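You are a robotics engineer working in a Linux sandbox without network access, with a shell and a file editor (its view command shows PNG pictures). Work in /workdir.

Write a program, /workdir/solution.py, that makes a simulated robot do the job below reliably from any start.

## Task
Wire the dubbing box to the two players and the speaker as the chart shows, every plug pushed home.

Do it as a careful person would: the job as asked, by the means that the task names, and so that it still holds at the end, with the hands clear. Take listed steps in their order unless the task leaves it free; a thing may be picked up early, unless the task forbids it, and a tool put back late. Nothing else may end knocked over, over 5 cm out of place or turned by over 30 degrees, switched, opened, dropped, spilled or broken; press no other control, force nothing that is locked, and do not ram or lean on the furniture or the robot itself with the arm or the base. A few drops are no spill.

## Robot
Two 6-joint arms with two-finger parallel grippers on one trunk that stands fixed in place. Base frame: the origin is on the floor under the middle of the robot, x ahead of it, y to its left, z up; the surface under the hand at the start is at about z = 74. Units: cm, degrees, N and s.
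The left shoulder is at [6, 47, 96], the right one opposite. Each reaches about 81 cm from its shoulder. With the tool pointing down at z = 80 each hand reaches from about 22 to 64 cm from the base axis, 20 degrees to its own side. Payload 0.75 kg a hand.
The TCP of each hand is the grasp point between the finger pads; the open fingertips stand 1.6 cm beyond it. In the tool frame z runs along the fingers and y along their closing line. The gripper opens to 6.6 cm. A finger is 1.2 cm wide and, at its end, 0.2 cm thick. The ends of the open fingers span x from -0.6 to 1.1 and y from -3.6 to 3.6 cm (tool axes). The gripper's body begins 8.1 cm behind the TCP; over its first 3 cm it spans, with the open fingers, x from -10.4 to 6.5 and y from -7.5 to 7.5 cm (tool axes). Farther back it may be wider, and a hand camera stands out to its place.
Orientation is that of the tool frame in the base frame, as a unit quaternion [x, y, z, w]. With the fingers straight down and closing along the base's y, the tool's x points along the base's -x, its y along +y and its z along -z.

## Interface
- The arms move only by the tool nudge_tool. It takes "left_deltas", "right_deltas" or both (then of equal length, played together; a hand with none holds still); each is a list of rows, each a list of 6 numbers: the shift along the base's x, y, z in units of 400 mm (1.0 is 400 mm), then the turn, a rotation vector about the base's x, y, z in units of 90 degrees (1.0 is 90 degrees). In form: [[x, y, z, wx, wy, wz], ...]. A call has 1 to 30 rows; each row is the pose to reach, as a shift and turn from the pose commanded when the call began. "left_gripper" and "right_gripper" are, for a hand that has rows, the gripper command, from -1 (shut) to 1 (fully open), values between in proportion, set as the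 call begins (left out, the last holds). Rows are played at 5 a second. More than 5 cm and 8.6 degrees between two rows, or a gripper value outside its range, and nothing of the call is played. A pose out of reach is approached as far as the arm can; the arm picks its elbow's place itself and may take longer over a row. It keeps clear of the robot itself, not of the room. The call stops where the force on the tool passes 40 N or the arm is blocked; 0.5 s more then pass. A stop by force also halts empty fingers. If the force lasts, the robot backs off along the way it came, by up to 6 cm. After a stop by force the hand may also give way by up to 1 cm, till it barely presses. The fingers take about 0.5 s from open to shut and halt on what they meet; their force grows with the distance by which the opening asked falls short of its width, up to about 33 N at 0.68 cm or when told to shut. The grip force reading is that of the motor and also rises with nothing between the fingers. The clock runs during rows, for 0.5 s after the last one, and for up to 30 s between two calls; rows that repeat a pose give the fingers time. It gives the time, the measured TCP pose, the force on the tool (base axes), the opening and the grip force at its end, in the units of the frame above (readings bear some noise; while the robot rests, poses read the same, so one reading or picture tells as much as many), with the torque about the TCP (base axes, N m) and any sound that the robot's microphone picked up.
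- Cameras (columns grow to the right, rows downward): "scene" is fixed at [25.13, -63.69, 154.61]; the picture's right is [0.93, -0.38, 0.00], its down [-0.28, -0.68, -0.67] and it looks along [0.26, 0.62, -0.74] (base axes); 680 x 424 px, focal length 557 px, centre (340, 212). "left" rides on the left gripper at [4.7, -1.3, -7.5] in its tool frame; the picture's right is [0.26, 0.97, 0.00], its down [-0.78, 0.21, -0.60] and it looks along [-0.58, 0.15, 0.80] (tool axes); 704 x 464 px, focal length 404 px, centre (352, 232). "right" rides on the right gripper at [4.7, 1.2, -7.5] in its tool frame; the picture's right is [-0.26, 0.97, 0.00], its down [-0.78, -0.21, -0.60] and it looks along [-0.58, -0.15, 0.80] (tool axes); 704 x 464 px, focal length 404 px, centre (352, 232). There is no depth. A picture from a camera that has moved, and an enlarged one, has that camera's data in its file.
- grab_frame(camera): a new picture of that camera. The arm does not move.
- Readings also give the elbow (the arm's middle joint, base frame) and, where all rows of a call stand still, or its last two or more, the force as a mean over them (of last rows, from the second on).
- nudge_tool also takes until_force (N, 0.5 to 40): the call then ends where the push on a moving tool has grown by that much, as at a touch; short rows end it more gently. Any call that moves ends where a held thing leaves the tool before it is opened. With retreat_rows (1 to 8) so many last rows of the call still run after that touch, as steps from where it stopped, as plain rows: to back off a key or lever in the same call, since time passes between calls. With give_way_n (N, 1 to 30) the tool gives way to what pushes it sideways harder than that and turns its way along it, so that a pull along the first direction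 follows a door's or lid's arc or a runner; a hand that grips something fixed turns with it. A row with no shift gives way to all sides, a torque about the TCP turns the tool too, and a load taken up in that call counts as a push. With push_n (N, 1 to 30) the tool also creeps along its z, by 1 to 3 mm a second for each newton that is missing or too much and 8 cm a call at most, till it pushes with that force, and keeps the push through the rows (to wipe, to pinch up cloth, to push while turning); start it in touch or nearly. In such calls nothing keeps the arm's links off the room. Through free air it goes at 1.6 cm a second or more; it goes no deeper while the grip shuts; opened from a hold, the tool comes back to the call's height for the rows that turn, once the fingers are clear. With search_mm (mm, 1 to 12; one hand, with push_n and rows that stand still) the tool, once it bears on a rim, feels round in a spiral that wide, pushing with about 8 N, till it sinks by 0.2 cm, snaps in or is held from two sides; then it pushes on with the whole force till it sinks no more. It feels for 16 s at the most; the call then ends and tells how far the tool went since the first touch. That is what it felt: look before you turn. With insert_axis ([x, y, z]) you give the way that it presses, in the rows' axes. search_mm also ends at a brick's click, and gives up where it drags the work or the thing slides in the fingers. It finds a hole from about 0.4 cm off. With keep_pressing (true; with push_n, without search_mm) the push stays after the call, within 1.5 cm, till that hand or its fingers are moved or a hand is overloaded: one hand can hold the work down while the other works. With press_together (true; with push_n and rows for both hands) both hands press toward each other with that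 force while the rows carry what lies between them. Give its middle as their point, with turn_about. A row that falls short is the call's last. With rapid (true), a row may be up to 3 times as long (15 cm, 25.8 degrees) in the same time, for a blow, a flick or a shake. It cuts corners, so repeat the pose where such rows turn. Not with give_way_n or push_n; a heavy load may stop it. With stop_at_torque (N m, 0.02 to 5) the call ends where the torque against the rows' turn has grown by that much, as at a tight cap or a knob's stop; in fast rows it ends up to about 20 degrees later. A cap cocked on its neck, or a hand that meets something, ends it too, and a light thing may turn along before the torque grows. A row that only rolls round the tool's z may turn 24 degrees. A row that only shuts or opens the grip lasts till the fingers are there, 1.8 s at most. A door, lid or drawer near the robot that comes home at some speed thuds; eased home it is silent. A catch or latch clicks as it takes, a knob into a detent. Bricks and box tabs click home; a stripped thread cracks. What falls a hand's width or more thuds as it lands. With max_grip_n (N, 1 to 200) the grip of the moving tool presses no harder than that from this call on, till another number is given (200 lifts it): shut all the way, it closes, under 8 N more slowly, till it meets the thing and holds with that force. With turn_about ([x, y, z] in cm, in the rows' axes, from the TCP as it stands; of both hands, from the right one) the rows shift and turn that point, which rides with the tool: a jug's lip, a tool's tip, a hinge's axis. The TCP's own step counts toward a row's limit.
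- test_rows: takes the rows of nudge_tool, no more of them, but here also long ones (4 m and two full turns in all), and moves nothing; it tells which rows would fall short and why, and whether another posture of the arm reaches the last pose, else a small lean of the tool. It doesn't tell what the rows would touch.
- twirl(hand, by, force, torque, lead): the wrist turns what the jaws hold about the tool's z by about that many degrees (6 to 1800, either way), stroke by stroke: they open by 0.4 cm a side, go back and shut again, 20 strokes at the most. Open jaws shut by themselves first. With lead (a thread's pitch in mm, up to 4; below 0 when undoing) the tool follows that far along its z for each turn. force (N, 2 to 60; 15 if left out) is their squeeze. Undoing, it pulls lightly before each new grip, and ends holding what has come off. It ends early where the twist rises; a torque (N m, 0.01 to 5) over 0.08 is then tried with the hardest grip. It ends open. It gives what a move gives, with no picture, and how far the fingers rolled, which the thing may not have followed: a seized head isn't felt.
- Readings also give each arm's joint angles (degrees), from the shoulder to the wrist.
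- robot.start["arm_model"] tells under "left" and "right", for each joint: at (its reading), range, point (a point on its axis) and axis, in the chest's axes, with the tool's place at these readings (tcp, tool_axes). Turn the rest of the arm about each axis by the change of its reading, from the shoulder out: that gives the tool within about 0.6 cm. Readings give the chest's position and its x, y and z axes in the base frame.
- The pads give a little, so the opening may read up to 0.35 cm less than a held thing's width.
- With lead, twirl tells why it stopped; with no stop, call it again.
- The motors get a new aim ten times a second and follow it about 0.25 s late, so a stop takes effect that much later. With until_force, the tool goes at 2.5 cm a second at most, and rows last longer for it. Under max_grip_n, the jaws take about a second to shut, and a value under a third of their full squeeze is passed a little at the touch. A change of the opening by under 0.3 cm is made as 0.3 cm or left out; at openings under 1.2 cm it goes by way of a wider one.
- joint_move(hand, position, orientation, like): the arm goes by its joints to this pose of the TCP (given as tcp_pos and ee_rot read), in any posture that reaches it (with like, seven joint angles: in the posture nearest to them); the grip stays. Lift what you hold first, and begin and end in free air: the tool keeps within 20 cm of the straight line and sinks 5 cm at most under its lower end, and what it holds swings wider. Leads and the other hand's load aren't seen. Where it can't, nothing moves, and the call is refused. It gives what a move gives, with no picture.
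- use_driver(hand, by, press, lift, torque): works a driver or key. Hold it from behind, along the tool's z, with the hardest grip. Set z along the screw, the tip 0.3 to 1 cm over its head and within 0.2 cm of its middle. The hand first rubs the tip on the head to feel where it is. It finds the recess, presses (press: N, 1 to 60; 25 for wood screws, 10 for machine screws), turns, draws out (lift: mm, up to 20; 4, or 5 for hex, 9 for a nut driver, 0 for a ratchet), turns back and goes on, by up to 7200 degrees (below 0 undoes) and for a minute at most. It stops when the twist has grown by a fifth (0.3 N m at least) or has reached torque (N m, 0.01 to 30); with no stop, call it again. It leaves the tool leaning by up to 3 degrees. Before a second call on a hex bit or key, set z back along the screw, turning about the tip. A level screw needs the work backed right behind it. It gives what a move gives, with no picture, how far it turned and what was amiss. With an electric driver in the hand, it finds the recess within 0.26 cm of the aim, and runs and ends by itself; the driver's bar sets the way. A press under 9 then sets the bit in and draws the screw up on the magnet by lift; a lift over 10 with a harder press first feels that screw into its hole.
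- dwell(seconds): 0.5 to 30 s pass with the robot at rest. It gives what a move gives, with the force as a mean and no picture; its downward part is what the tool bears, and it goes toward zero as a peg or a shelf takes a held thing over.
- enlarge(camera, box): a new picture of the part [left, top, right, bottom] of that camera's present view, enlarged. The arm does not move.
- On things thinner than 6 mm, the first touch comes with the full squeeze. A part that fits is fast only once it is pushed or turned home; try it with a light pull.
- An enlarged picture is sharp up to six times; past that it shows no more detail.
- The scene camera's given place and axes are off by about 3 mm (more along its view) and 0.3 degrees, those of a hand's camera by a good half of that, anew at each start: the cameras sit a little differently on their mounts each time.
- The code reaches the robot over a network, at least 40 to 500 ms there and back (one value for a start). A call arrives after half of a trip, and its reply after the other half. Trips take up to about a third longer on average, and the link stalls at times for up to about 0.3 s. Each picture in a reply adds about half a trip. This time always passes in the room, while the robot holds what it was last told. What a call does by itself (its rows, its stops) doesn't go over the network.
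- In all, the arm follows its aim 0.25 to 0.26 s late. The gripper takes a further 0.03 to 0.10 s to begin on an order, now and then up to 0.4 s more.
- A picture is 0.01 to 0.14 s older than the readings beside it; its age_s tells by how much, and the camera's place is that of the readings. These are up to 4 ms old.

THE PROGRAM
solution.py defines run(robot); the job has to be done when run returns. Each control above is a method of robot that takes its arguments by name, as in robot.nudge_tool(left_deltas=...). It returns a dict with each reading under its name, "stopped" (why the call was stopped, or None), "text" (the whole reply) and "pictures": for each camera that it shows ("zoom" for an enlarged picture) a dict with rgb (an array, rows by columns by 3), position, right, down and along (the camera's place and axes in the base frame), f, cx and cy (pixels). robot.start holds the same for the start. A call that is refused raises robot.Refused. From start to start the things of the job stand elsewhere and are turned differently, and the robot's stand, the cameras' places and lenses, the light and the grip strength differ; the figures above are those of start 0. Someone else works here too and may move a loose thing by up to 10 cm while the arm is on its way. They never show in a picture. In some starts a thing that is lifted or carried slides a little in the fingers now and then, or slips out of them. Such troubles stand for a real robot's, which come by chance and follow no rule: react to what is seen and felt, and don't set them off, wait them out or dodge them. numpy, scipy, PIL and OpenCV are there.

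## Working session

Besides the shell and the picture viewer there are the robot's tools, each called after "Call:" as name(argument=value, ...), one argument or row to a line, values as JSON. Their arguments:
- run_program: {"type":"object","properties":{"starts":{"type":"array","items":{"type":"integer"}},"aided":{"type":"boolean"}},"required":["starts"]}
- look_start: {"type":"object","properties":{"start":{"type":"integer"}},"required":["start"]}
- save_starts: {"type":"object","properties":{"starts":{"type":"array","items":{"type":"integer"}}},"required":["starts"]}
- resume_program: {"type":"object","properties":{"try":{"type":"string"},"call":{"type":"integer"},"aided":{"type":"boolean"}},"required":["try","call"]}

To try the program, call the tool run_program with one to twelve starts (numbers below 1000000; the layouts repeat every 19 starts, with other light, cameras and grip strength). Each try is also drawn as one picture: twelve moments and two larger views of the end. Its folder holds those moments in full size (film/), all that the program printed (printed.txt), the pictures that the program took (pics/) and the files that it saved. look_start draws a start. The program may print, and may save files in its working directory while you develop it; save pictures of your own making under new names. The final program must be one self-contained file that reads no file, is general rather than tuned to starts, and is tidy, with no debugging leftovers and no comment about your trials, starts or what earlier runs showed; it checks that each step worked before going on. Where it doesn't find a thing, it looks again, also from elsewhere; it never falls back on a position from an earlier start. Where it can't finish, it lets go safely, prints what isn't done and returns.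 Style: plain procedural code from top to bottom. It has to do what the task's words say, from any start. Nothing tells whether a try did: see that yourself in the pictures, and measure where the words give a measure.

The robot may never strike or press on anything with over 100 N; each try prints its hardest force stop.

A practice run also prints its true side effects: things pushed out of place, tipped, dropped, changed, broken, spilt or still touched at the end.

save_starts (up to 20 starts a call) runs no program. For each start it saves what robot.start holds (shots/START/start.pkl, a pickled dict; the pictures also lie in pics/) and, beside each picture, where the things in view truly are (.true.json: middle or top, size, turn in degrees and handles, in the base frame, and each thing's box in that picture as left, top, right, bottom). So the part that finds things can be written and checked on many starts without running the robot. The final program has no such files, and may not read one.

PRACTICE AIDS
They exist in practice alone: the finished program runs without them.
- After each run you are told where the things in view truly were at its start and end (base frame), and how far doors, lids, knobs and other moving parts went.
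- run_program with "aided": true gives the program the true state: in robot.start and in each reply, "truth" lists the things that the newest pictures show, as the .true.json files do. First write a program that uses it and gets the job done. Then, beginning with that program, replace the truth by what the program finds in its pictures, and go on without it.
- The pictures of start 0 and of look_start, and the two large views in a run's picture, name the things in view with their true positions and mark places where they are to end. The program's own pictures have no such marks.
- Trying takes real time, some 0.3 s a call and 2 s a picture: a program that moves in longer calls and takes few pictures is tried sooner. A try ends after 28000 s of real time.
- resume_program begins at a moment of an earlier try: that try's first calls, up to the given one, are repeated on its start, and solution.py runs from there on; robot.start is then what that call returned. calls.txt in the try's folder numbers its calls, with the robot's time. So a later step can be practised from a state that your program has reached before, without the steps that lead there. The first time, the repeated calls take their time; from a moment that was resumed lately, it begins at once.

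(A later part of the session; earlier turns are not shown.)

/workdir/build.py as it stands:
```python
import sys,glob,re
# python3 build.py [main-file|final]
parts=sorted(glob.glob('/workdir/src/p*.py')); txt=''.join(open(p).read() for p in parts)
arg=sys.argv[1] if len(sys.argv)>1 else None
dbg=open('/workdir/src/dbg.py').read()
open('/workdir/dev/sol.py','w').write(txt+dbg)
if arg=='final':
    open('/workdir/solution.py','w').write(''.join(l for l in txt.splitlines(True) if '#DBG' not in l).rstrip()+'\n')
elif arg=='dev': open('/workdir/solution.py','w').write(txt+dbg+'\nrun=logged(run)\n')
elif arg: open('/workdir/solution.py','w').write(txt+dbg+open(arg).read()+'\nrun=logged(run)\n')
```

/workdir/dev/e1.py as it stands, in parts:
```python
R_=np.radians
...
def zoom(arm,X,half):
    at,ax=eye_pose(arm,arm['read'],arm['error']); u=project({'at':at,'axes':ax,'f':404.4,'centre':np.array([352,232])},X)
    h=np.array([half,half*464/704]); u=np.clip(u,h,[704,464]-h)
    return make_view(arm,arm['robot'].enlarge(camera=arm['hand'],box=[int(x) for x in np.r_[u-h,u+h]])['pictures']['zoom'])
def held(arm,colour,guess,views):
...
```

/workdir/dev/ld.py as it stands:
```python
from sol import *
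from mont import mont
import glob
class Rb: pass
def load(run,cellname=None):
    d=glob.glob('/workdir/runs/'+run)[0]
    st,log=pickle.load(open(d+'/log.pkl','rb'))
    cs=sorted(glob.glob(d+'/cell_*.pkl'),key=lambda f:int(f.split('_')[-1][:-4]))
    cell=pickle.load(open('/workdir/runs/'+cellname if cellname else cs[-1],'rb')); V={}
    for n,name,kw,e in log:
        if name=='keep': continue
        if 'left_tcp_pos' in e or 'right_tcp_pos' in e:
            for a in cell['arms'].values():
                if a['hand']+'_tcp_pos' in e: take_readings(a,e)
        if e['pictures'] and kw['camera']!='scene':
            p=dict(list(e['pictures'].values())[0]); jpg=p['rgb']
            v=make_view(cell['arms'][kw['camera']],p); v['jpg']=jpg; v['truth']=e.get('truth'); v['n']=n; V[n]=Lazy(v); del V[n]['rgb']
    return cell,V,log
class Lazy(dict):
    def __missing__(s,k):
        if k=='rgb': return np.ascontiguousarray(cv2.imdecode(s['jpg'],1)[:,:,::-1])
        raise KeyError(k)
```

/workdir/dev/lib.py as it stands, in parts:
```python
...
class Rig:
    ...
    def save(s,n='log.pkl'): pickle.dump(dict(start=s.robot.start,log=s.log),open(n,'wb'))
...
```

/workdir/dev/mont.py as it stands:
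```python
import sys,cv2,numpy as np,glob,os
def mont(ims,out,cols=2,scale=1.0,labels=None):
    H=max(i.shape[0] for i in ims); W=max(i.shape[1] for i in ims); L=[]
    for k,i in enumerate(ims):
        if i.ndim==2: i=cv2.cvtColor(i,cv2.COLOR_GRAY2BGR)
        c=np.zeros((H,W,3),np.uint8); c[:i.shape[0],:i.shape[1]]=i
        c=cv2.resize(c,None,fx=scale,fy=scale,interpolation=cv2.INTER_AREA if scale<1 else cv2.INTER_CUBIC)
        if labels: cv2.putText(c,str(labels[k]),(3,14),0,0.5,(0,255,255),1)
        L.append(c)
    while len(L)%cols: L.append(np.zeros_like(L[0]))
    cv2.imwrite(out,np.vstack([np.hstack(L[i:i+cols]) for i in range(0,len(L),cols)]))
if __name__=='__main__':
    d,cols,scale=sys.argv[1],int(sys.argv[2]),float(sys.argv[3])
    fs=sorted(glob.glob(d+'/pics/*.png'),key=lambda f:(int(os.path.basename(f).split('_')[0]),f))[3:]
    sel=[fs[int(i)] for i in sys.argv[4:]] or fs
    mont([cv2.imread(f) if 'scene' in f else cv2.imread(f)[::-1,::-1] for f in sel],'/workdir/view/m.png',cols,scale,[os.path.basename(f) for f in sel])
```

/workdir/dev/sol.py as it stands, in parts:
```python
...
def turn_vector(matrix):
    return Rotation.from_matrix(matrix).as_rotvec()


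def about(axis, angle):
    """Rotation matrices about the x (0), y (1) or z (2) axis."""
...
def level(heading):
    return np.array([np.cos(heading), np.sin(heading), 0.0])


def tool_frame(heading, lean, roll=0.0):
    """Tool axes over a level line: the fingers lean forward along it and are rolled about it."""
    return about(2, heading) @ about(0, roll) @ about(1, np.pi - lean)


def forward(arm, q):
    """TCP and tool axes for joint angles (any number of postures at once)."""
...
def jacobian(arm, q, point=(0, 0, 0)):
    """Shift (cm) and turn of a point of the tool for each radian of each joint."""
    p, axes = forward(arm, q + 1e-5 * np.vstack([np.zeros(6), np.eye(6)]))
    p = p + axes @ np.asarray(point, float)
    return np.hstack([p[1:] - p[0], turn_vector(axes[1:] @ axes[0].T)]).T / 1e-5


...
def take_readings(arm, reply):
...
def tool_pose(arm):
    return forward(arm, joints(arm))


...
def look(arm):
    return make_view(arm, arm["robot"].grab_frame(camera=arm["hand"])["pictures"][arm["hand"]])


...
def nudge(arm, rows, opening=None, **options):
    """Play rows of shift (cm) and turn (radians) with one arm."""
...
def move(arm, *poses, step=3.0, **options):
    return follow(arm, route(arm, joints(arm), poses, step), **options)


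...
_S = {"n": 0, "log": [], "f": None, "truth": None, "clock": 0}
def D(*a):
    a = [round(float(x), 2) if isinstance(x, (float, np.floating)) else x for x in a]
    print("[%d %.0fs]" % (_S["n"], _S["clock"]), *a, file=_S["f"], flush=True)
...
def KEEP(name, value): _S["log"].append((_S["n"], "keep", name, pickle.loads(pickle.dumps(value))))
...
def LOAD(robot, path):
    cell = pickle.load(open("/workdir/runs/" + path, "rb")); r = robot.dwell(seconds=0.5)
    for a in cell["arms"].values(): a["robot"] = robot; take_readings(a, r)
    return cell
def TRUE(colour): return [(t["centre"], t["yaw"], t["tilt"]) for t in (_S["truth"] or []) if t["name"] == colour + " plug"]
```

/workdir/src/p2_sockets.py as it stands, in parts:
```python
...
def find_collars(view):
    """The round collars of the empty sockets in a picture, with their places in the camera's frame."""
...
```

```bash
cd /workdir && ls runs/005_start1 runs/005_start1/pics && cat runs/005_start1/dbg.txt && tail -30 dev/e2.py && nproc && free -g
```

```text
runs/005_start1:
calls.txt
cell_55.pkl
dbg.txt
film
film.png
log.pkl
pics
printed.txt
solution.py

runs/005_start1/pics:
000_left.json
000_left.png
000_right.json
000_right.png
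000_scene.json
000_scene.png
005_left.json
005_left.png
007_left.json
007_left.png
010_left.json
010_left.png
012_left.json
012_left.png
015_left.json
015_left.png
017_left.json
017_left.png
021_right.json
021_right.png
023_right.json
023_right.png
026_right.json
026_right.png
028_right.json
028_right.png
031_right.json
031_right.png
033_right.json
033_right.png
039_left.json
039_left.png
041_left.json
041_left.png
045_right.json
045_right.png
047_right.json
047_right.png
052_right.json
052_right.png
054_right.json
054_right.png
057_right.json
057_right.png
059_right.json
059_right.png
060_zoom.json
060_zoom.png
063_right.json
063_right.png
064_zoom.json
064_zoom.png
066_right.json
066_right.png
067_zoom.json
067_zoom.png
[0 0s] [([30.6, -21.3, 74.8], -1.0, 98), ([34.8, -22.0, 74.6], -11.0, 90)]
[28 39s] True 58 1.0 [0.93 0.82 1.19 0.74 0.9 ] table 74.06 [7 5 5 5 5 5 5 5 6 4 3 3] [ 56.08  25.32  17.75  56.95   6.58   0.21  56.88 -13.64  -0.17  54.96 -37.7  -14.54]
[28 39s]     [ 0.83  0.06 -0.12 -2.76 -1.97 -0.28 -0.16  0.06  0.33  0.07  0.07 -0.01]
[28 39s]     [ 0.42 -0.14  0.48 -0.88 -3.56  2.45 -0.29  0.01  0.34 -0.04 -0.11  0.01]
[36 56s] {'colour': 'yellow', 'middle': array([ 35.68, -22.07,  74.66]), 'axis': array([ 0.2 ,  0.98, -0.02]), 'match': np.float64(1.0), 'score': np.float64(1.0), 'range': np.float64(14.82654790393562)}
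[38 58s] {'colour': 'yellow', 'middle': array([ 35.64, -22.13,  74.8 ]), 'axis': array([ 0.2 ,  0.98, -0.05]), 'match': np.float64(1.0)}
[39 59s] err [-0.29 -0.47  1.3 ] [-4.9 -4.5  2.5]
[40 61s] err [ 0.12 -0.05  0.48] [-5.  -3.6  3.7]
[41 62s] err [0.26 0.11 0.1 ] [-1.4 -1.3  3.5]
[43 63s] 1.15 [-0.68 -1.6   3.86] None [([30.6, -21.3, 74.8], -1.0, 98), ([35.0, -22.1, 74.7], -11.0, 90)]
[43 63s] guess (array([0.25, 0.  , 1.17]), array([-0.88, -0.  ,  0.47]))
[44 63s] held [ 0.15 -0.1   1.44] [-0.91  0.    0.42] lean 25.1 tip [-2.11 -0.09  2.5 ] 1.0 world [ 35.93 -22.    74.62] 0.05 [([30.6, -21.3, 74.8], -1.0, 98), ([35.0, -22.1, 74.7], -11.0, 90)]
[46 65s] held [ 0.09 -0.11  1.55] [-0.91  0.01  0.41] lean 24.34 tip [-2.19 -0.09  2.58] 1.0 world [ 35.3  -22.1   79.67] 0.16 [([30.5, -21.2, 74.7], -4.0, 90), ([34.4, -22.2, 79.8], -12.0, 89)]
[48 69s] held [ 0.16 -0.1   1.41] [-0.91  0.01  0.42] lean 25.13 tip [-2.11 -0.08  2.47] 1.0 world [ 49.53 -23.8   77.45] -0.07 [([29.9, -20.5, 74.7], 28.0, 90), ([48.5, -23.7, 77.5], -89.0, 90)]
[49 69s] held [ 0.15 -0.1   1.42] [-0.91  0.01  0.42] lean 24.97 tip [-2.11 -0.08  2.48] 1.0 world [ 49.54 -23.78  77.45] 0.1 [([29.9, -20.5, 74.7], 28.0, 90), ([48.6, -23.7, 77.5], -89.0, 90)]
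[51 70s] held [ 0.14 -0.1   1.44] [-0.91  0.01  0.41] lean 24.18 tip [-2.14 -0.08  2.46] 1.0 world [ 52.07 -23.12  76.96] 0.72 [([29.7, -20.4, 74.7], 37.0, 90), ([51.1, -23.1, 77.1], -89.0, 90)]
[52 70s] held [ 0.15 -0.1   1.44] [-0.91  0.01  0.41] lean 24.48 tip [-2.13 -0.08  2.47] 1.0 world [ 52.07 -23.11  76.96] 0.43 [([29.7, -20.4, 74.7], 37.0, 90), ([51.1, -23.1, 77.1], -89.0, 90)]
[54 72s] held [ 0.15 -0.1   1.43] [-0.91  0.01  0.41] lean 24.51 tip [-2.12 -0.08  2.47] 1.0 world [ 53.32 -23.69  77.79] 0.28 [([29.6, -20.5, 74.7], 43.0, 90), ([52.4, -23.7, 77.9], -90.0, 90)]
[55 72s] held [ 0.15 -0.1   1.43] [-0.91  0.01  0.42] lean 24.71 tip [-2.12 -0.08  2.48] 1.0 world [ 53.32 -23.69  77.79] 0.09 [([29.6, -20.5, 74.7], 43.0, 90), ([52.4, -23.7, 77.9], -90.0, 90)]
    A=tool_frame(hd,R_(0))
    move(arm,(c+[0,0,12],A),(c+[0,0,5]-3*level(hd),A),opening=4.5); v1=look(arm)
    p=min(find_lying(cell,v1,colour),key=lambda p:np.linalg.norm(p['middle']-c)); D(p)
    hd=np.arctan2(p['axis'][1],p['axis'][0]); A=tool_frame(hd,R_(lean)); loc=np.array([0.25,0,1.1])
    G=p['middle']-0.2*p['axis']-A@loc
    move(arm,(G+[0,0,2.2]-1.0*level(hd),A),opening=3.0); v2=look(arm)
    p=fit_plug([(v,colour_signal(v,colour)[0]) for v in(v1,v2)],colour,p['middle'],p['axis'],lying_prior(cell)); D(p)
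    G=p['middle']-0.2*p['axis']-A@loc
    move(arm,(G+[0,0,1.6],A)); D('err',tool_pose(arm)[0]-G,arm['force'])
    move(arm,(G+[0,0,.5],A),step=.5); D('err',tool_pose(arm)[0]-G,arm['force'])
    move(arm,(G,A),step=.5); D('err',tool_pose(arm)[0]-G,arm['force']); look(arm)
    nudge(arm,np.zeros((2,6)),opening=0); D(arm['opening'],arm['force'],arm['stopped'],TRUE(colour))
    P,A1=tool_pose(arm); g=((p['middle']-P)@A1*[1,0,1],unit(p['axis']@A1*[1,0,1])); D('guess',g)
    held(arm,colour,g,[look(arm)])
    move(arm,(G+[0,0,6],A)); held(arm,colour,g,[look(arm)])
    return g
def run(robot):
    T=TRUE('yellow'); D(T)
    cell=survey(robot)
    for a in cell['arms'].values(): a['cast']=white_balance([v for v in cell['views'] if v['arm'] is a])
    arm=cell['arms']['right']; left=cell['arms']['left']
    move(left,(np.array([36,14,93.]),tool_frame(R_(-80),R_(50))))
    for hd in (0,90):
        move(arm,(np.array([33,-18,90.]),tool_frame(R_(hd),0)),opening=1.2); KEEP('tool',tool_pose(arm)); look(left)
    move(left,(np.array([28,40,102.]),tool_frame(0,0)))
    g=pick_test(cell,arm,'yellow',np.array(T[1][0]),R_(90+T[1][1]))
    S=cell['sockets'][8]; A=tool_frame(cell['units'][2,2],R_(25),R_(15))
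    for d in ([-5,0,-1],[-2,0,-1],[-1,0,0]):
        move(arm,(S+d-A@(g[0]+2.5*g[1]),A)); held(arm,'yellow',g,[look(arm)]); P,A1=tool_pose(arm); g=held(arm,'yellow',g,[zoom(arm,P+A1@g[0],190)])
    cell['g']=g; SAVE(cell)
2
               total        used        free      shared  buff/cache   available
Mem:               3           0           3           0           0           3
Swap:              0           0           0
```

View /workdir/start0/pics/000_scene.png

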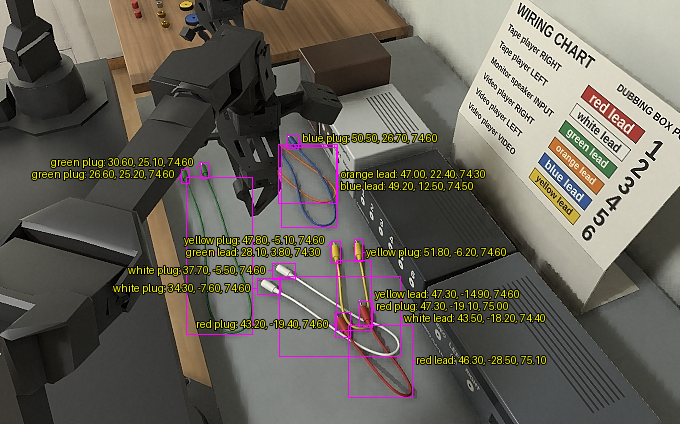

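View /workdir/view/m.png

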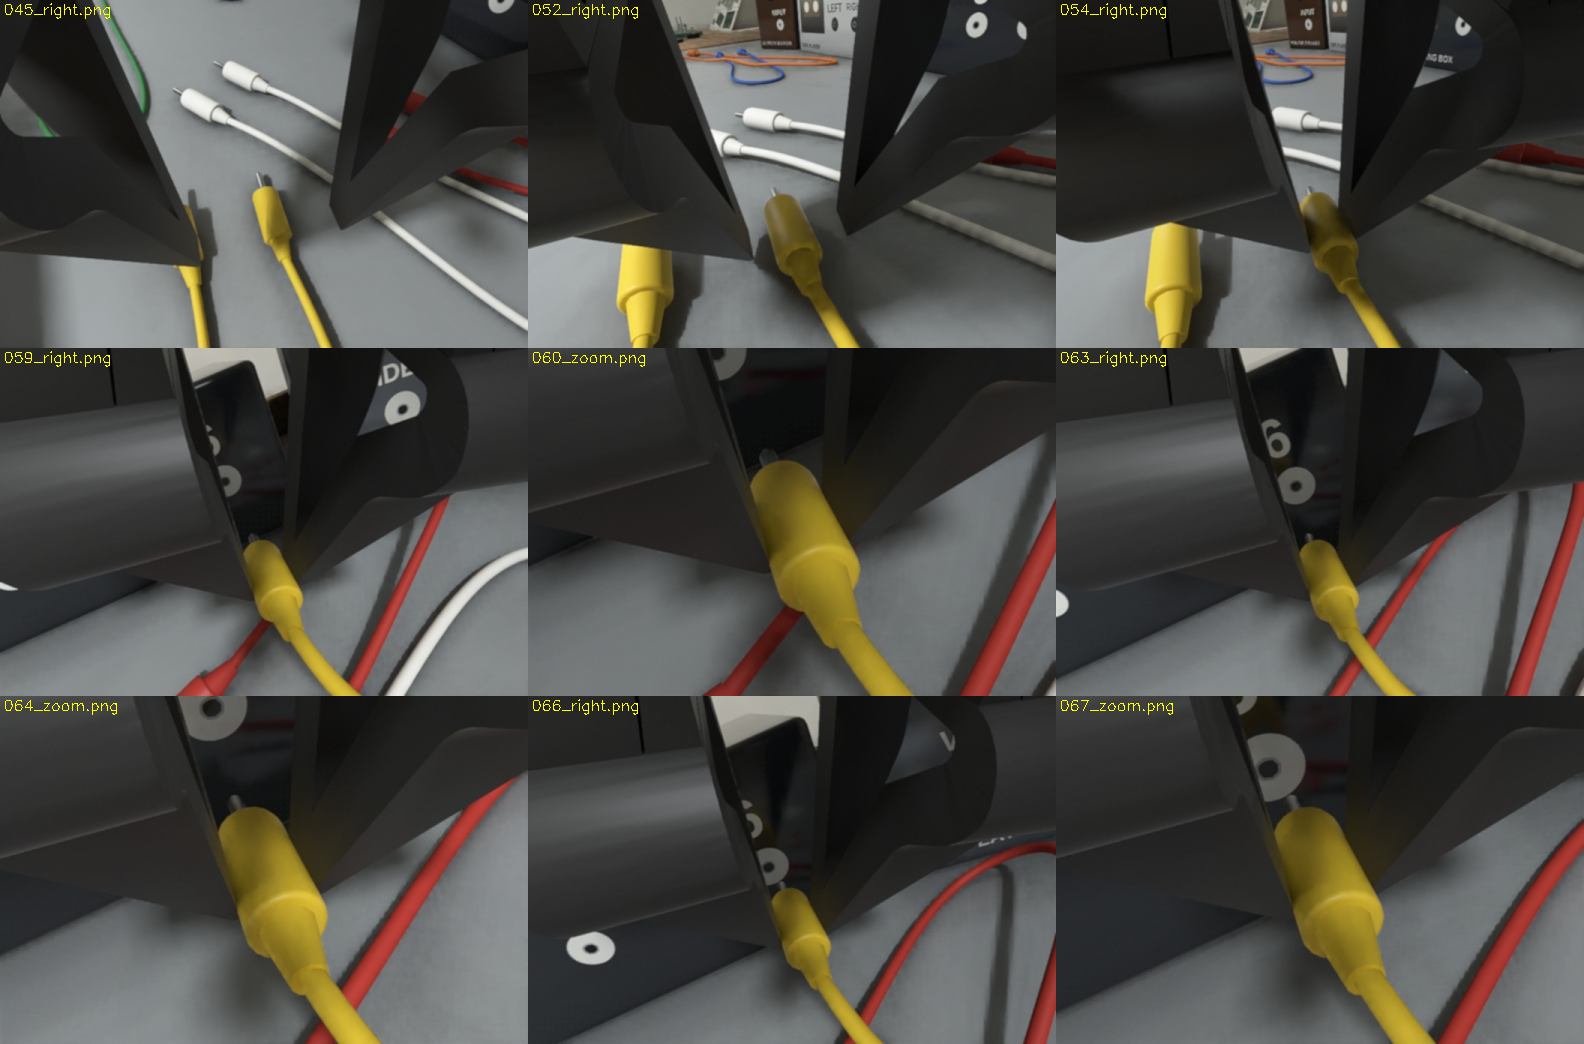

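```bash
cd /workdir && cat dev/e1.py > dev/e2.py && cat >> dev/e2.py <<'EOF'
import os
def run(robot):
    st=os.getcwd().split('start')[-1]
    cell=LOAD(robot,'005_start%s/cell_55.pkl'%st.split('_')[0]); arm=cell['arms']['right']; g=cell['g']
    S=cell['sockets'][8].copy(); hd=cell['units'][2,2]; A=tool_frame(hd,R_(25),R_(15)); n=level(hd); F=about(2,hd)
    def tip():
        P,A1=tool_pose(arm); return P+A1@(g[0]+2.5*g[1])
    def goto(d,**k):
        move(arm,(S+F@np.array(d)-A@(g[0]+2.5*g[1]),A),**k); D('tip',(tip()-S)@F,arm['force'],arm['stopped'])
    for d in ([-1.5,0,-1],[-1.,0,-.5]):
        goto(d); v=zoom(arm,tip(),150); g=held(arm,'yellow',g,[v])
        for c in find_collars(v):
            X=v['at']+v['axes']@c['local']; r=X-v['at']; H=v['at']+r*((S-v['at'])@n)/(r@n); D('collar',(X-S)@F,(H-S)@F)
    goto([-.6,0,0],step=.3); goto([-.3,0,0],step=.3); zoom(arm,tip(),100)
    nudge(arm,np.zeros((2,6)),push_n=20,search_mm=5,insert_axis=n.tolist()); D(arm['told']); D('tip',(tip()-S)@F)
    v=zoom(arm,tip(),150); g=held(arm,'yellow',g,[v]);D('tip',(tip()-S)@F)
    nudge(arm,np.zeros((2,6)),push_n=30,insert_axis=n.tolist()); D(arm['told']); D('tip',(tip()-S)@F)
    v=zoom(arm,tip(),150); g=held(arm,'yellow',g,[v]);D('tip',(tip()-S)@F)
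    nudge(arm,np.zeros((2,6)),opening=2.5); D(arm['told']); D('tip',(tip()-S)@F)
    look(arm)
    P,A1=tool_pose(arm); move(arm,(P-4*A1[:,2],A1)); look(arm); D(TRUE('yellow'))
EOF
python3 build.py dev/e2.py
```

```text
(no output)
```

Call:
resume_program(
  try="005_start1",
  call=55,
  aided=true,
)

```text
start 1: the program ran to its end; ended at 103 s after 16 calls; force stops 1, the hardest at 40 N; side effects: none; picture: runs/006_start1/film.png
truly, at the start (base frame, cm): green lead middle [28.3, 4.2, 74.3]; green plug middle [25.9, 25.5, 74.6], turned 3.0 degrees; green plug middle [29.9, 25.6, 74.6], turned 3.0 degrees; white lead middle [42.1, -24.5, 74.3]; white plug middle [34.3, -12.9, 74.6], turned 27.0 degrees; white plug middle [37.8, -11.1, 74.6], turned 27.0 degrees; red lead middle [50.3, -27.8, 74.9]; red plug middle [43.6, -20.8, 74.6], turned 27.0 degrees; red plug middle [47.1, -19.0, 74.6], turned 28.0 degrees; yellow lead middle [31.2, -31.1, 74.4]; yellow plug middle [30.6, -21.3, 74.8], turned -1.0 degrees; yellow plug middle [34.8, -22.0, 74.6], turned -11.0 degrees; blue lead middle [44.3, 11.9, 74.3]; blue plug middle [43.5, 26.1, 74.6], turned -2.0 degrees; blue plug middle [47.5, 25.9, 74.6], turned -3.0 degrees; orange lead middle [46.4, 18.2, 74.4]
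truly, at the end (base frame, cm): green lead middle [28.3, 4.2, 74.3]; green plug middle [25.9, 25.5, 74.6], turned 3.0 degrees; green plug middle [29.9, 25.6, 74.6], turned 3.0 degrees; white lead middle [42.1, -24.5, 74.3]; white plug middle [34.3, -12.9, 74.7], turned 27.0 degrees; white plug middle [37.8, -11.1, 74.7], turned 27.0 degrees; red lead middle [50.2, -27.8, 74.8]; red plug middle [43.6, -20.8, 74.6], turned 26.0 degrees; red plug middle [47.0, -19.1, 74.7], turned 28.0 degrees; yellow lead middle [40.3, -28.4, 74.7]; yellow plug middle [29.4, -20.7, 74.7], turned 51.0 degrees; yellow plug middle [52.3, -22.6, 74.7], turned -67.0 degrees; blue lead middle [44.3, 11.9, 74.3]; blue plug middle [43.5, 26.1, 74.6], turned -2.0 degrees; blue plug middle [47.5, 25.9, 74.6], turned -3.0 degrees; orange lead middle [46.4, 18.2, 74.4]
```

```bash
cd /workdir && cat runs/006_start1/dbg.txt; ls runs/006_start1/pics | grep png; python3 - <<'EOF'
import re
s=open('/workdir/dev/mont.py').read()
s=s.replace("f))[3:]","f)); fs=[f for f in fs if not os.path.basename(f).startswith('000_')]")
open('/workdir/dev/mont.py','w').write(s)
EOF
python3 dev/mont.py runs/006_start1 3 0.75
```

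```text
[2 75s] tip [-0.79  0.07 -0.32] [2.3 1.5 4. ] None
[3 75s] held [ 0.14 -0.1   1.45] [-0.91  0.01  0.42] lean 24.84 tip [-2.12 -0.09  2.5 ] 0.72 world [ 53.62 -23.52  77.71] 1.04 [([29.5, -20.5, 74.7], 45.0, 90), ([52.6, -23.5, 77.8], -89.0, 91)]
[3 75s] collar [ 30.02   1.32 -15.7 ] [-0.    0.14  0.05]
[4 76s] tip [-0.98 -0.04 -0.55] [-0.4  0.1  2.7] None
[5 76s] held [ 0.15 -0.1   1.44] [-0.91  0.01  0.42] lean 24.91 tip [-2.12 -0.09  2.49] 0.72 world [ 53.41 -23.64  77.51] 0.42 [([29.5, -20.5, 74.7], 45.0, 90), ([52.4, -23.6, 77.6], -89.0, 90)]
[5 76s] collar [ 30.52   1.53 -15.46] [-0.    0.13  0.04]
[6 78s] tip [-1.25 -0.17 -0.76] [-5.7 -3.7 -0.9] None
[7 80s] tip [-0.23  0.32  0.24] [-7.5 -1.8  2.1] None
[9 98s] clock: 98.1
left_tcp_pos: [27.27, 40.38, 102.34]
left_ee_rot: [0.025, 0.999, 0.031, -0.01]
left_force: [0.7, -0.5, -0.3]
left_mean force: [0.62, -0.01, -0.73]
left_torque: [-0.02, -0.01, -0.09]
left_opening: 6.6
left_grasp_force: 0.0
left_joint angles: [19.9, -24.0, 0.0, 120.8, -2.9, 85.4, 17.4]
left_elbow: [-0.3, 49.3, 125.79]
right_tcp_pos: [53.71, -23.76, 79.24]
right_ee_rot: [-0.004, 0.983, 0.11, 0.146]
right_force: [-5.7, 5.3, -2.9]
right_mean force: [-18.71, -2.7, 0.33]
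right_torque: [-0.16, 0.53, 0.0]
right_opening: 1.15
right_grasp_force: 32.2
right_joint angles: [24.2, 36.5, 0.0, 92.1, 9.2, 31.2, 16.6]
right_elbow: [26.62, -37.69, 116.59]
right joints allow a turn about the tool's z of: [160.0, -190.0]
the right tool went since the first touch: [0.44, 0.0, 0.25]
chest position: [-0.06, -0.0, 96.0]
chest axes: [[1.0, 0.0, 0.0005], [0.0, 1.0, 0.0], [-0.0005, 0.0, 1.0]]
[9 98s] tip [ 0.43  0.66 -0.11]
[10 98s] held [ 0.34 -0.11  1.41] [-0.93  0.    0.38] lean 22.12 tip [-1.98 -0.11  2.35] 0.6 world [ 54.65 -23.04  78.14] -2.04 [([29.5, -20.6, 74.7], 50.0, 90), ([53.6, -23.2, 78.4], -91.0, 88)]
[10 98s] tip [ 0.25  0.62 -0.03]
[11 100s] clock: 99.8
left_tcp_pos: [27.28, 40.37, 102.34]
left_ee_rot: [0.025, 0.999, 0.031, -0.01]
left_force: [0.6, 0.9, -0.7]
left_mean force: [0.47, 0.25, -0.71]
left_torque: [-0.07, -0.01, -0.06]
left_opening: 6.6
left_grasp_force: 0.1
left_joint angles: [19.9, -24.0, 0.0, 120.8, -2.9, 85.4, 17.4]
left_elbow: [-0.3, 49.3, 125.79]
right_tcp_pos: [53.72, -23.82, 79.37]
right_ee_rot: [-0.006, 0.985, 0.108, 0.137]
right_force: [1.6, -0.2, 0.7]
right_mean force: [-21.95, -0.6, -2.88]
right_torque: [-0.06, 0.09, 0.0]
right_opening: 1.15
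right_grasp_force: 33.0
right_joint angles: [24.0, 36.6, 0.0, 91.2, 9.3, 33.0, 16.2]
right_elbow: [26.71, -37.79, 116.49]
right joints allow a turn about the tool's z of: [160.0, -190.0]
chest position: [-0.02, -0.0, 96.0]
chest axes: [[1.0, 0.0, 0.0001], [0.0, 1.0, 0.0], [-0.0001, 0.0, 1.0]]
stops so far: 1, the hardest at 40 N
stopped in row 2 (right hand): the force on the tool passed its limit at 40 N (the readings are from after the stop); the commanded pose is now the measured one
[11 100s] tip [0.24 0.56 0.03]
[12 100s] held [ 0.36 -0.1   1.39] [-0.93 -0.    0.38] lean 22.24 tip [-1.95 -0.1   2.34] 0.6 world [ 54.62 -23.14  78.25] -3.13 [([29.4, -20.6, 74.7], 50.0, 90), ([53.6, -23.2, 78.4], -92.0, 87)]
[12 100s] tip [0.22 0.56 0.03]
[13 101s] clock: 101.4
left_tcp_pos: [27.27, 40.38, 102.34]
left_ee_rot: [0.025, 0.999, 0.031, -0.01]
left_force: [-0.8, 0.9, -1.6]
left_mean force: [0.46, -0.06, -0.34]
left_torque: [-0.03, -0.03, -0.07]
left_opening: 6.6
left_grasp_force: 0.1
left_joint angles: [19.9, -24.0, 0.0, 120.8, -3.0, 85.4, 17.4]
left_elbow: [-0.39, 49.3, 125.8]
right_tcp_pos: [53.75, -23.8, 79.38]
right_ee_rot: [-0.007, 0.984, 0.109, 0.139]
right_force: [-2.0, -1.3, 0.2]
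right_mean force: [-0.45, -0.64, 0.95]
right_torque: [-0.06, 0.12, 0.02]
right_opening: 2.45
right_grasp_force: 0.0
right_joint angles: [24.0, 36.6, 0.0, 91.2, 9.3, 32.9, 16.2]
right_elbow: [26.71, -37.79, 116.49]
right joints allow a turn about the tool's z of: [160.0, -190.0]
chest position: [-0.02, -0.0, 96.0]
chest axes: [[1.0, 0.0, 0.0], [0.0, 1.0, 0.0], [0.0, 0.0, 1.0]]
stops so far: 1, the hardest at 40 N
[13 101s] tip [0.25 0.58 0.06]
[16 103s] [([29.4, -20.7, 74.7], 51.0, 91), ([52.3, -22.6, 74.7], -67.0, 84)]
068_zoom.png
071_zoom.png
074_zoom.png
077_zoom.png
080_zoom.png
082_zoom.png
084_right.png
086_right.png
```

View /workdir/view/m.png

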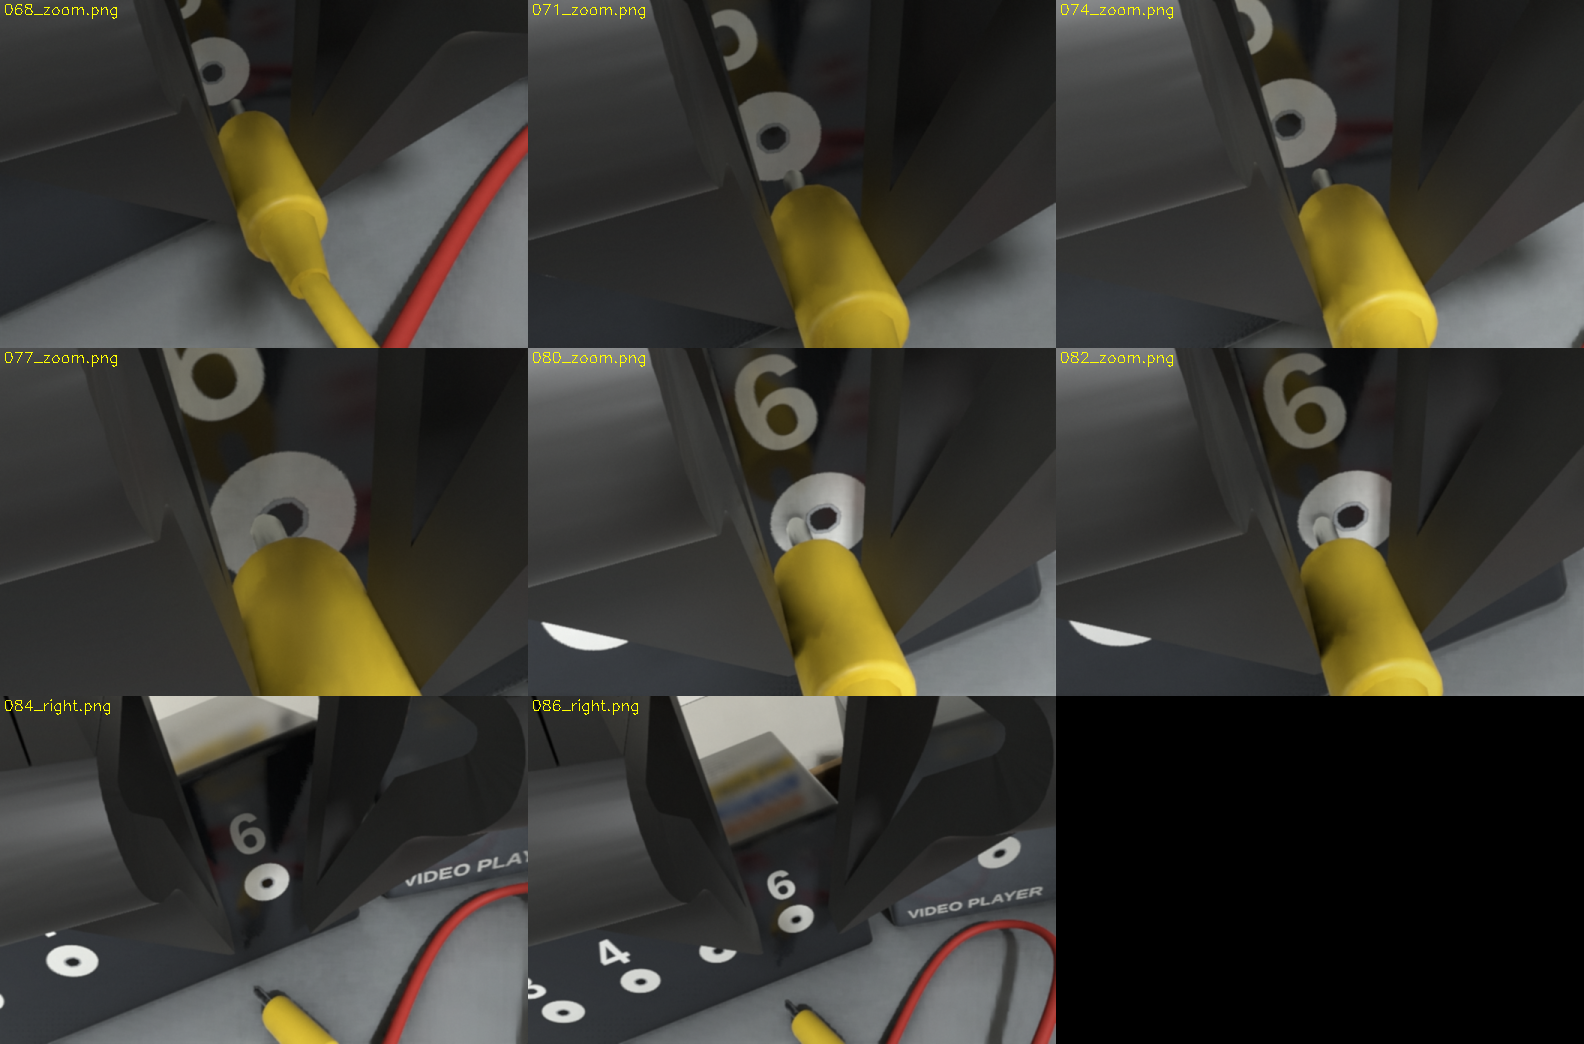

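```bash
cd /workdir
cat dev/e1.py > dev/e2.py && cat >> dev/e2.py <<'EOF'
import os
def run(robot):
    st=os.getcwd().split('start')[-1]
    cell=LOAD(robot,'005_start%s/cell_55.pkl'%st.split('_')[0]); arm=cell['arms']['right']
    nudge(arm,[[-2,0,1,0,0,0],[-5,0,3,0,0,0]])
    q0=arm['read'].copy(); cur=[q0.copy()]; rec=[]
    def go(dq,rows=2):
        p0,A0=forward(arm,cur[0]); q=q0+R_(dq); p,A=forward(arm,q); cur[0]=q
        nudge(arm,[np.r_[p-p0,turn_vector(A@A0.T)]]*rows)
        J=jacobian(arm,arm['read']); tau=J.T@np.r_[arm['force']/100,arm['torque']]
        rec.append(np.r_[np.ones(6)*dq,np.degrees(arm['read']-q0),tau,_S['clock']])
    for k in range(8): go(0)
    for x in np.r_[np.arange(1,16),np.arange(14,-16,-1),np.arange(-14,16)]: go(x*0.1)
    for k in range(8): go(1.5)
    rng=np.random.default_rng(0); d=np.ones(6)*1.5
    for k in range(50):
        d=0.7*d+rng.normal(size=6)*0.7; go(d,2+k%2*2)
    KEEP('rec',np.array(rec)); np.save('rec.npy',np.array(rec))
EOF
python3 build.py dev/e2.py
```

```text
(no output)
```

Call:
resume_program(
  try="005_start1",
  call=55,
)

```text
start 1: the program ran to its end; ended at 240 s after 143 calls; force stops 0; side effects: copy yellow lead b is still touched; picture: runs/007_start1/film.png
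truly, at the start (base frame, cm): green lead middle [28.3, 4.2, 74.3]; green plug middle [25.9, 25.5, 74.6], turned 3.0 degrees; green plug middle [29.9, 25.6, 74.6], turned 3.0 degrees; white lead middle [42.1, -24.5, 74.3]; white plug middle [34.3, -12.9, 74.6], turned 27.0 degrees; white plug middle [37.8, -11.1, 74.6], turned 27.0 degrees; red lead middle [50.3, -27.8, 74.9]; red plug middle [43.6, -20.8, 74.6], turned 27.0 degrees; red plug middle [47.1, -19.0, 74.6], turned 28.0 degrees; yellow lead middle [31.2, -31.1, 74.4]; yellow plug middle [30.6, -21.3, 74.8], turned -1.0 degrees; yellow plug middle [34.8, -22.0, 74.6], turned -11.0 degrees; blue lead middle [44.3, 11.9, 74.3]; blue plug middle [43.5, 26.1, 74.6], turned -2.0 degrees; blue plug middle [47.5, 25.9, 74.6], turned -3.0 degrees; orange lead middle [46.4, 18.2, 74.4]
truly, at the end (base frame, cm): green lead middle [28.3, 4.2, 74.3]; green plug middle [25.9, 25.5, 74.6], turned 3.0 degrees; green plug middle [29.9, 25.6, 74.6], turned 3.0 degrees; white lead middle [42.1, -24.5, 74.3]; white plug middle [34.3, -12.9, 74.7], turned 27.0 degrees; white plug middle [37.8, -11.1, 74.6], turned 27.0 degrees; red lead middle [50.3, -27.8, 74.9]; red plug middle [43.6, -20.8, 74.6], turned 27.0 degrees; yellow lead middle [40.0, -27.5, 76.5]; yellow plug middle [29.4, -20.7, 74.7], turned 52.0 degrees; yellow plug middle [49.9, -23.1, 81.8], turned -87.0 degrees; blue lead middle [44.3, 11.9, 74.3]; blue plug middle [43.5, 26.1, 74.6], turned -2.0 degrees; blue plug middle [47.5, 25.9, 74.6], turned -3.0 degrees; orange lead middle [46.4, 18.2, 74.4]; orange plug middle [37.0, 34.9, 74.6], turned 24.0 degrees
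```

```bash
cd /workdir; python3 -c "import matplotlib; print(matplotlib.__version__)"; cat > dev/plot.py <<'EOF'
import numpy as np,cv2
COL=[(200,0,0),(0,0,220),(0,150,0),(150,0,150),(0,130,200),(90,90,90)]
def panel(series,W=800,H=260,title='',dots=True,lines=True):
    im=np.full((H,W,3),255,np.uint8)
    series=[(np.arange(len(s)),np.asarray(s)) if not isinstance(s,tuple) else s for s in series]
    X=np.concatenate([s[0] for s in series]);Y=np.concatenate([s[1] for s in series])
    x0,x1,y0,y1=X.min(),X.max()+1e-9,Y.min(),Y.max()+1e-9
    f=lambda x,y:np.stack([45+(np.asarray(x)-x0)/(x1-x0)*(W-55),H-18-(np.asarray(y)-y0)/(y1-y0)*(H-30)],-1).astype(np.int32)
    def ticks(a,b):
        s=10**np.floor(np.log10((b-a)/4)); s*=[m for m in(1,2,5,10) if (b-a)/(s*m)<10][0]; return np.arange(np.ceil(a/s),b/s)*s
    for t in ticks(y0,y1): p=f(x0,t); cv2.line(im,(45,int(p[1])),(W,int(p[1])),(220,220,220)); cv2.putText(im,'%g'%round(t,6),(2,int(p[1])+4),0,.35,(0,0,0))
    for t in ticks(x0,x1): p=f(t,y0); cv2.line(im,(int(p[0]),0),(int(p[0]),H-18),(220,220,220)); cv2.putText(im,'%g'%round(t,6),(int(p[0])-8,H-4),0,.35,(0,0,0))
    for (x,y),c in zip(series,COL*5):
        P=f(x,y)
        if lines: cv2.polylines(im,[P],False,c,1,cv2.LINE_AA)
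        if dots:
            for p in P: cv2.circle(im,(int(p[0]),int(p[1])),2,c,-1)
    cv2.putText(im,title,(50,12),0,.45,(0,0,0)); return im
def grid(ps,cols,out='/workdir/view/p.png'):
    while len(ps)%cols: ps.append(np.full_like(ps[0],255))
    cv2.imwrite(out,np.vstack([np.hstack(ps[i:i+cols]) for i in range(0,len(ps),cols)]))
EOF
cd dev; python3 - <<'EOF'
from plot import *
r=np.load('../runs/007_start1/rec.npy'); ps=[]
for j in range(6):
    ps+=[panel([r[:,j],r[:,6+j]],W=700,H=210,title='q%d cmd/read'%j),panel([r[:,j]-r[:,6+j]],W=700,H=210,title='cmd-read')]
grid(ps,2)
grid([panel([(r[:,j]-r[:,6+j],r[:,12+j])],W=460,H=300,lines=False,title='tau vs lag %d'%j) for j in range(6)],3,'/workdir/view/p2.png')
EOF
```

```text
Traceback (most recent call last):
  File "<string>", line 1, in <module>
    import matplotlib; print(matplotlib.__version__)
    ^^^^^^^^^^^^^^^^^
ModuleNotFoundError: No module named 'matplotlib'
```

View /workdir/view/p.png

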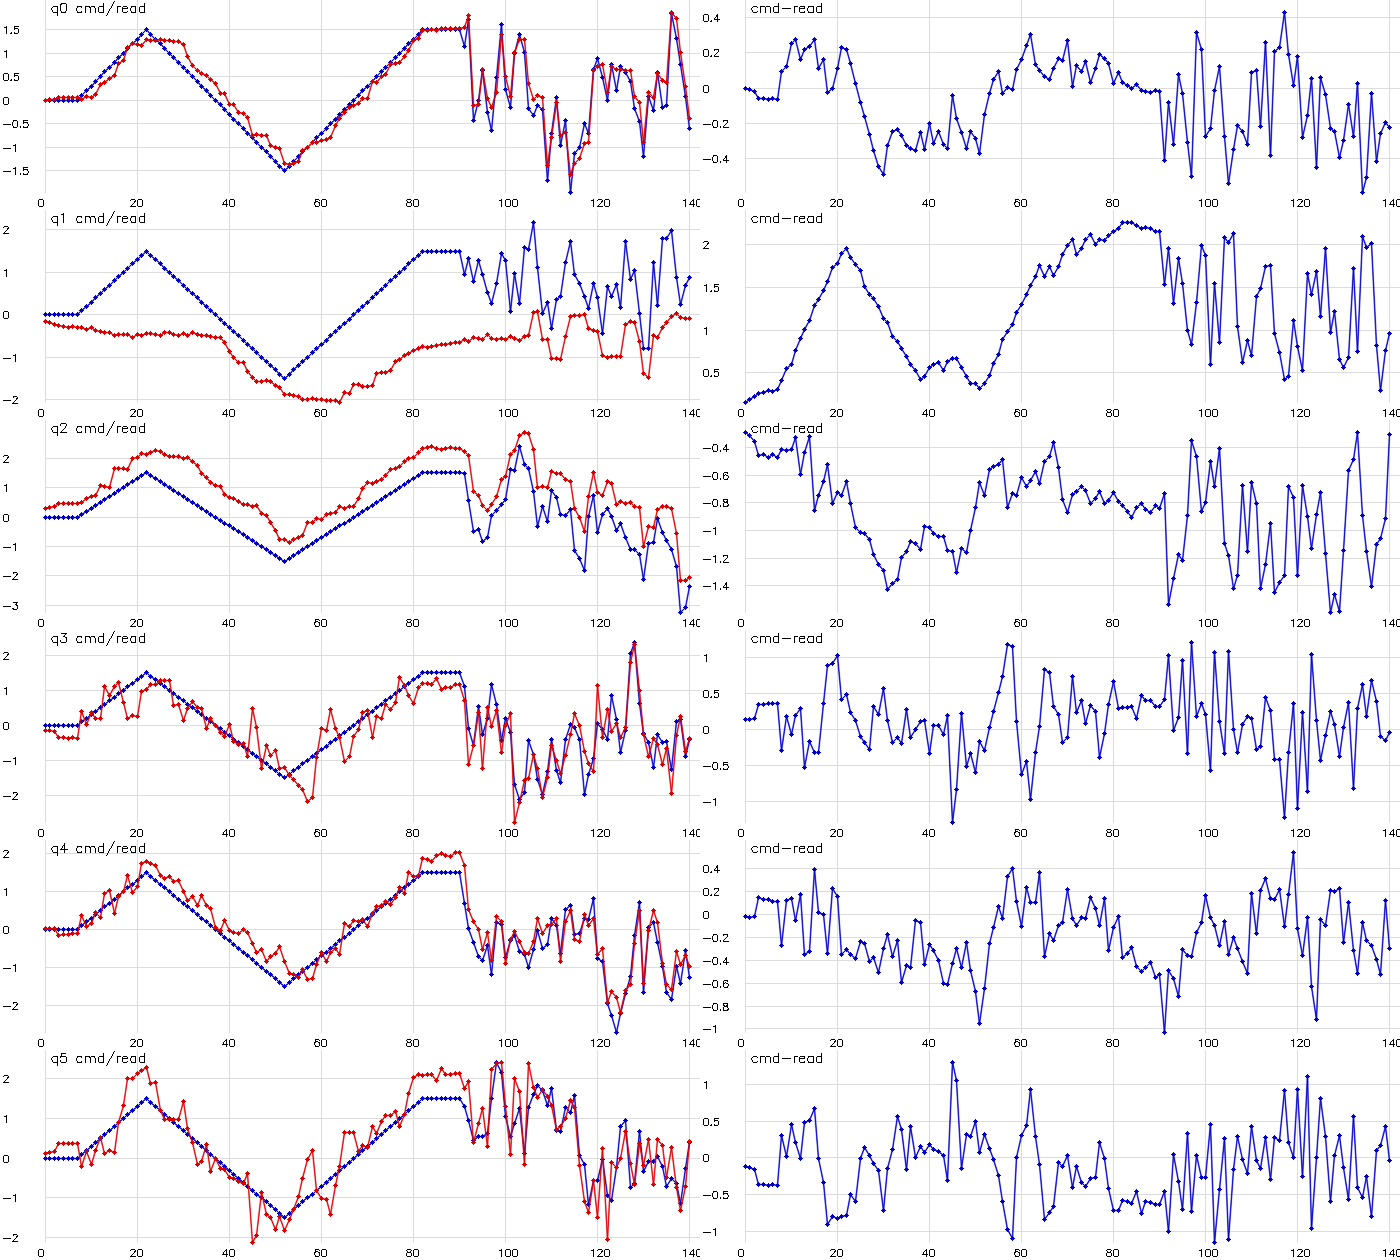

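View /workdir/view/p2.png

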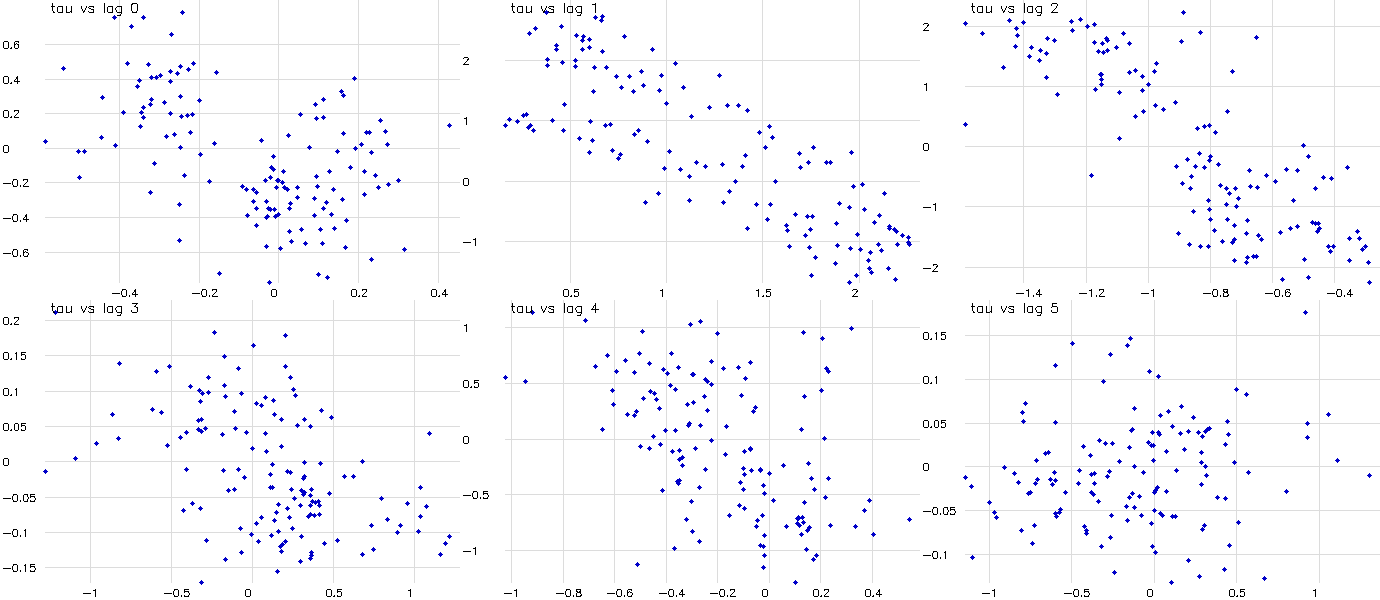

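```bash
cd /workdir/dev; python3 - <<'EOF'
from plot import *
from ld import *
cell,V,log=load('007_start1','005_start1/cell_55.pkl'); arm=cell['arms']['right']
r=np.load('../runs/007_start1/rec.npy'); ps=[]
take_readings(arm,log[1][3]); q0=arm['read']; print(np.degrees(q0))
k=np.array([2.7,2.4,3.7,.5,1.5,1.])
pc,Ac=forward(arm,q0+np.radians(r[:,:6])); pr,Ar=forward(arm,q0+np.radians(r[:,6:12])); pa,Aa=forward(arm,q0+np.radians(r[:,6:12]-r[:,12:18]/k))
ra=np.degrees(turn_vector(Aa@Ac.transpose(0,2,1)));rr=np.degrees(turn_vector(Ar@Ac.transpose(0,2,1)))
for j in range(3):
    ps+=[panel([(pa-pc)[:,j],(pr-pc)[:,j]],W=750,H=300,title='aim-cmd (blue), read-cmd (red) %d'%j),panel([ra[:,j],rr[:,j]],W=750,H=300,title='rot')]
grid(ps,2); print(np.diff(r[:,-1]))
print(log[20][3]['text'], log[20][2])
EOF
```

```text
[27.86 36.36 99.17  2.42 19.23 27.87]
[1.1 1.1 1.1 1.1 1.1 1.1 1.1 1.1 1.1 1.1 1.1 1.1 1.1 1.1 1.1 1.1 1.1 1.  1.1 1.1 1.1 1.1 1.1 1.1 1.1 1.1 1.1 1.1 1.1 1.1 1.1 1.1 1.1 1.1 1.1 1.2 1.  1.1 1.1 1.1 1.1 1.1 1.1 1.1 1.1 1.1 1.1 1.1 1.1 1.3 1.1 1.  1.1 1.1
 1.2 1.1 1.1 1.1 1.1 1.1 1.1 1.1 1.1 1.1 1.1 1.1 1.1 1.1 1.1 1.1 1.  1.1 1.1 1.1 1.1 1.1 1.1 1.1 1.1 1.1 1.1 1.1 1.1 1.1 1.1 1.1 1.1 1.  1.1 1.1 1.1 1.5 1.1 1.5 1.1 1.5 1.1 1.5 1.1 1.5 1.1 1.5 1.1 1.5 1.  1.5 1.1 1.5
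 1.1 1.5 1.1 1.5 1.1 1.5 1.1 1.5 1.1 1.4 1.1 1.5 1.1 1.5 1.1 1.5 1.1 1.5 1.1 1.5 1.1 1.5 1.1 1.5 1.1 1.5 1.1 1.4 1.1 1.5 1.1 1.5]
clock: 95.8
left_tcp_pos: [27.29, 40.36, 102.34]
left_ee_rot: [0.025, 0.999, 0.031, -0.01]
left_force: [0.5, -1.0, -0.8]
left_torque: [-0.07, -0.04, -0.07]
left_opening: 6.6
left_grasp_force: 0.1
left_joint angles: [19.9, -24.0, 0.0, 120.8, -2.9, 85.4, 17.4]
left_elbow: [-0.32, 49.3, 125.8]
right_tcp_pos: [46.24, -24.33, 80.52]
right_ee_rot: [0.027, 0.98, 0.107, 0.165]
right_force: [1.9, -0.9, -0.5]
right_torque: [0.06, -0.01, 0.02]
right_opening: 1.15
right_grasp_force: 32.9
right_joint angles: [28.9, 24.6, 0.0, 112.1, 2.9, 20.6, 29.6]
right_elbow: [21.7, -38.29, 120.81]
right joints allow a turn about the tool's z of: [140.0, -200.0]
chest position: [-0.02, -0.0, 96.0]
chest axes: [[1.0, 0.0, 0.0], [0.0, 1.0, 0.0], [0.0, 0.0, 1.0]] {'right_deltas': [[-0.00403475728880629, 0.00048113446975861507, -0.003545514112257564, -0.0005564752538772347, 0.0035248563832150064, -0.0006935083446110662], [-0.00403475728880629, 0.00048113446975861507, -0.003545514112257564, -0.0005564752538772347, 0.0035248563832150064, -0.0006935083446110662]]}
```

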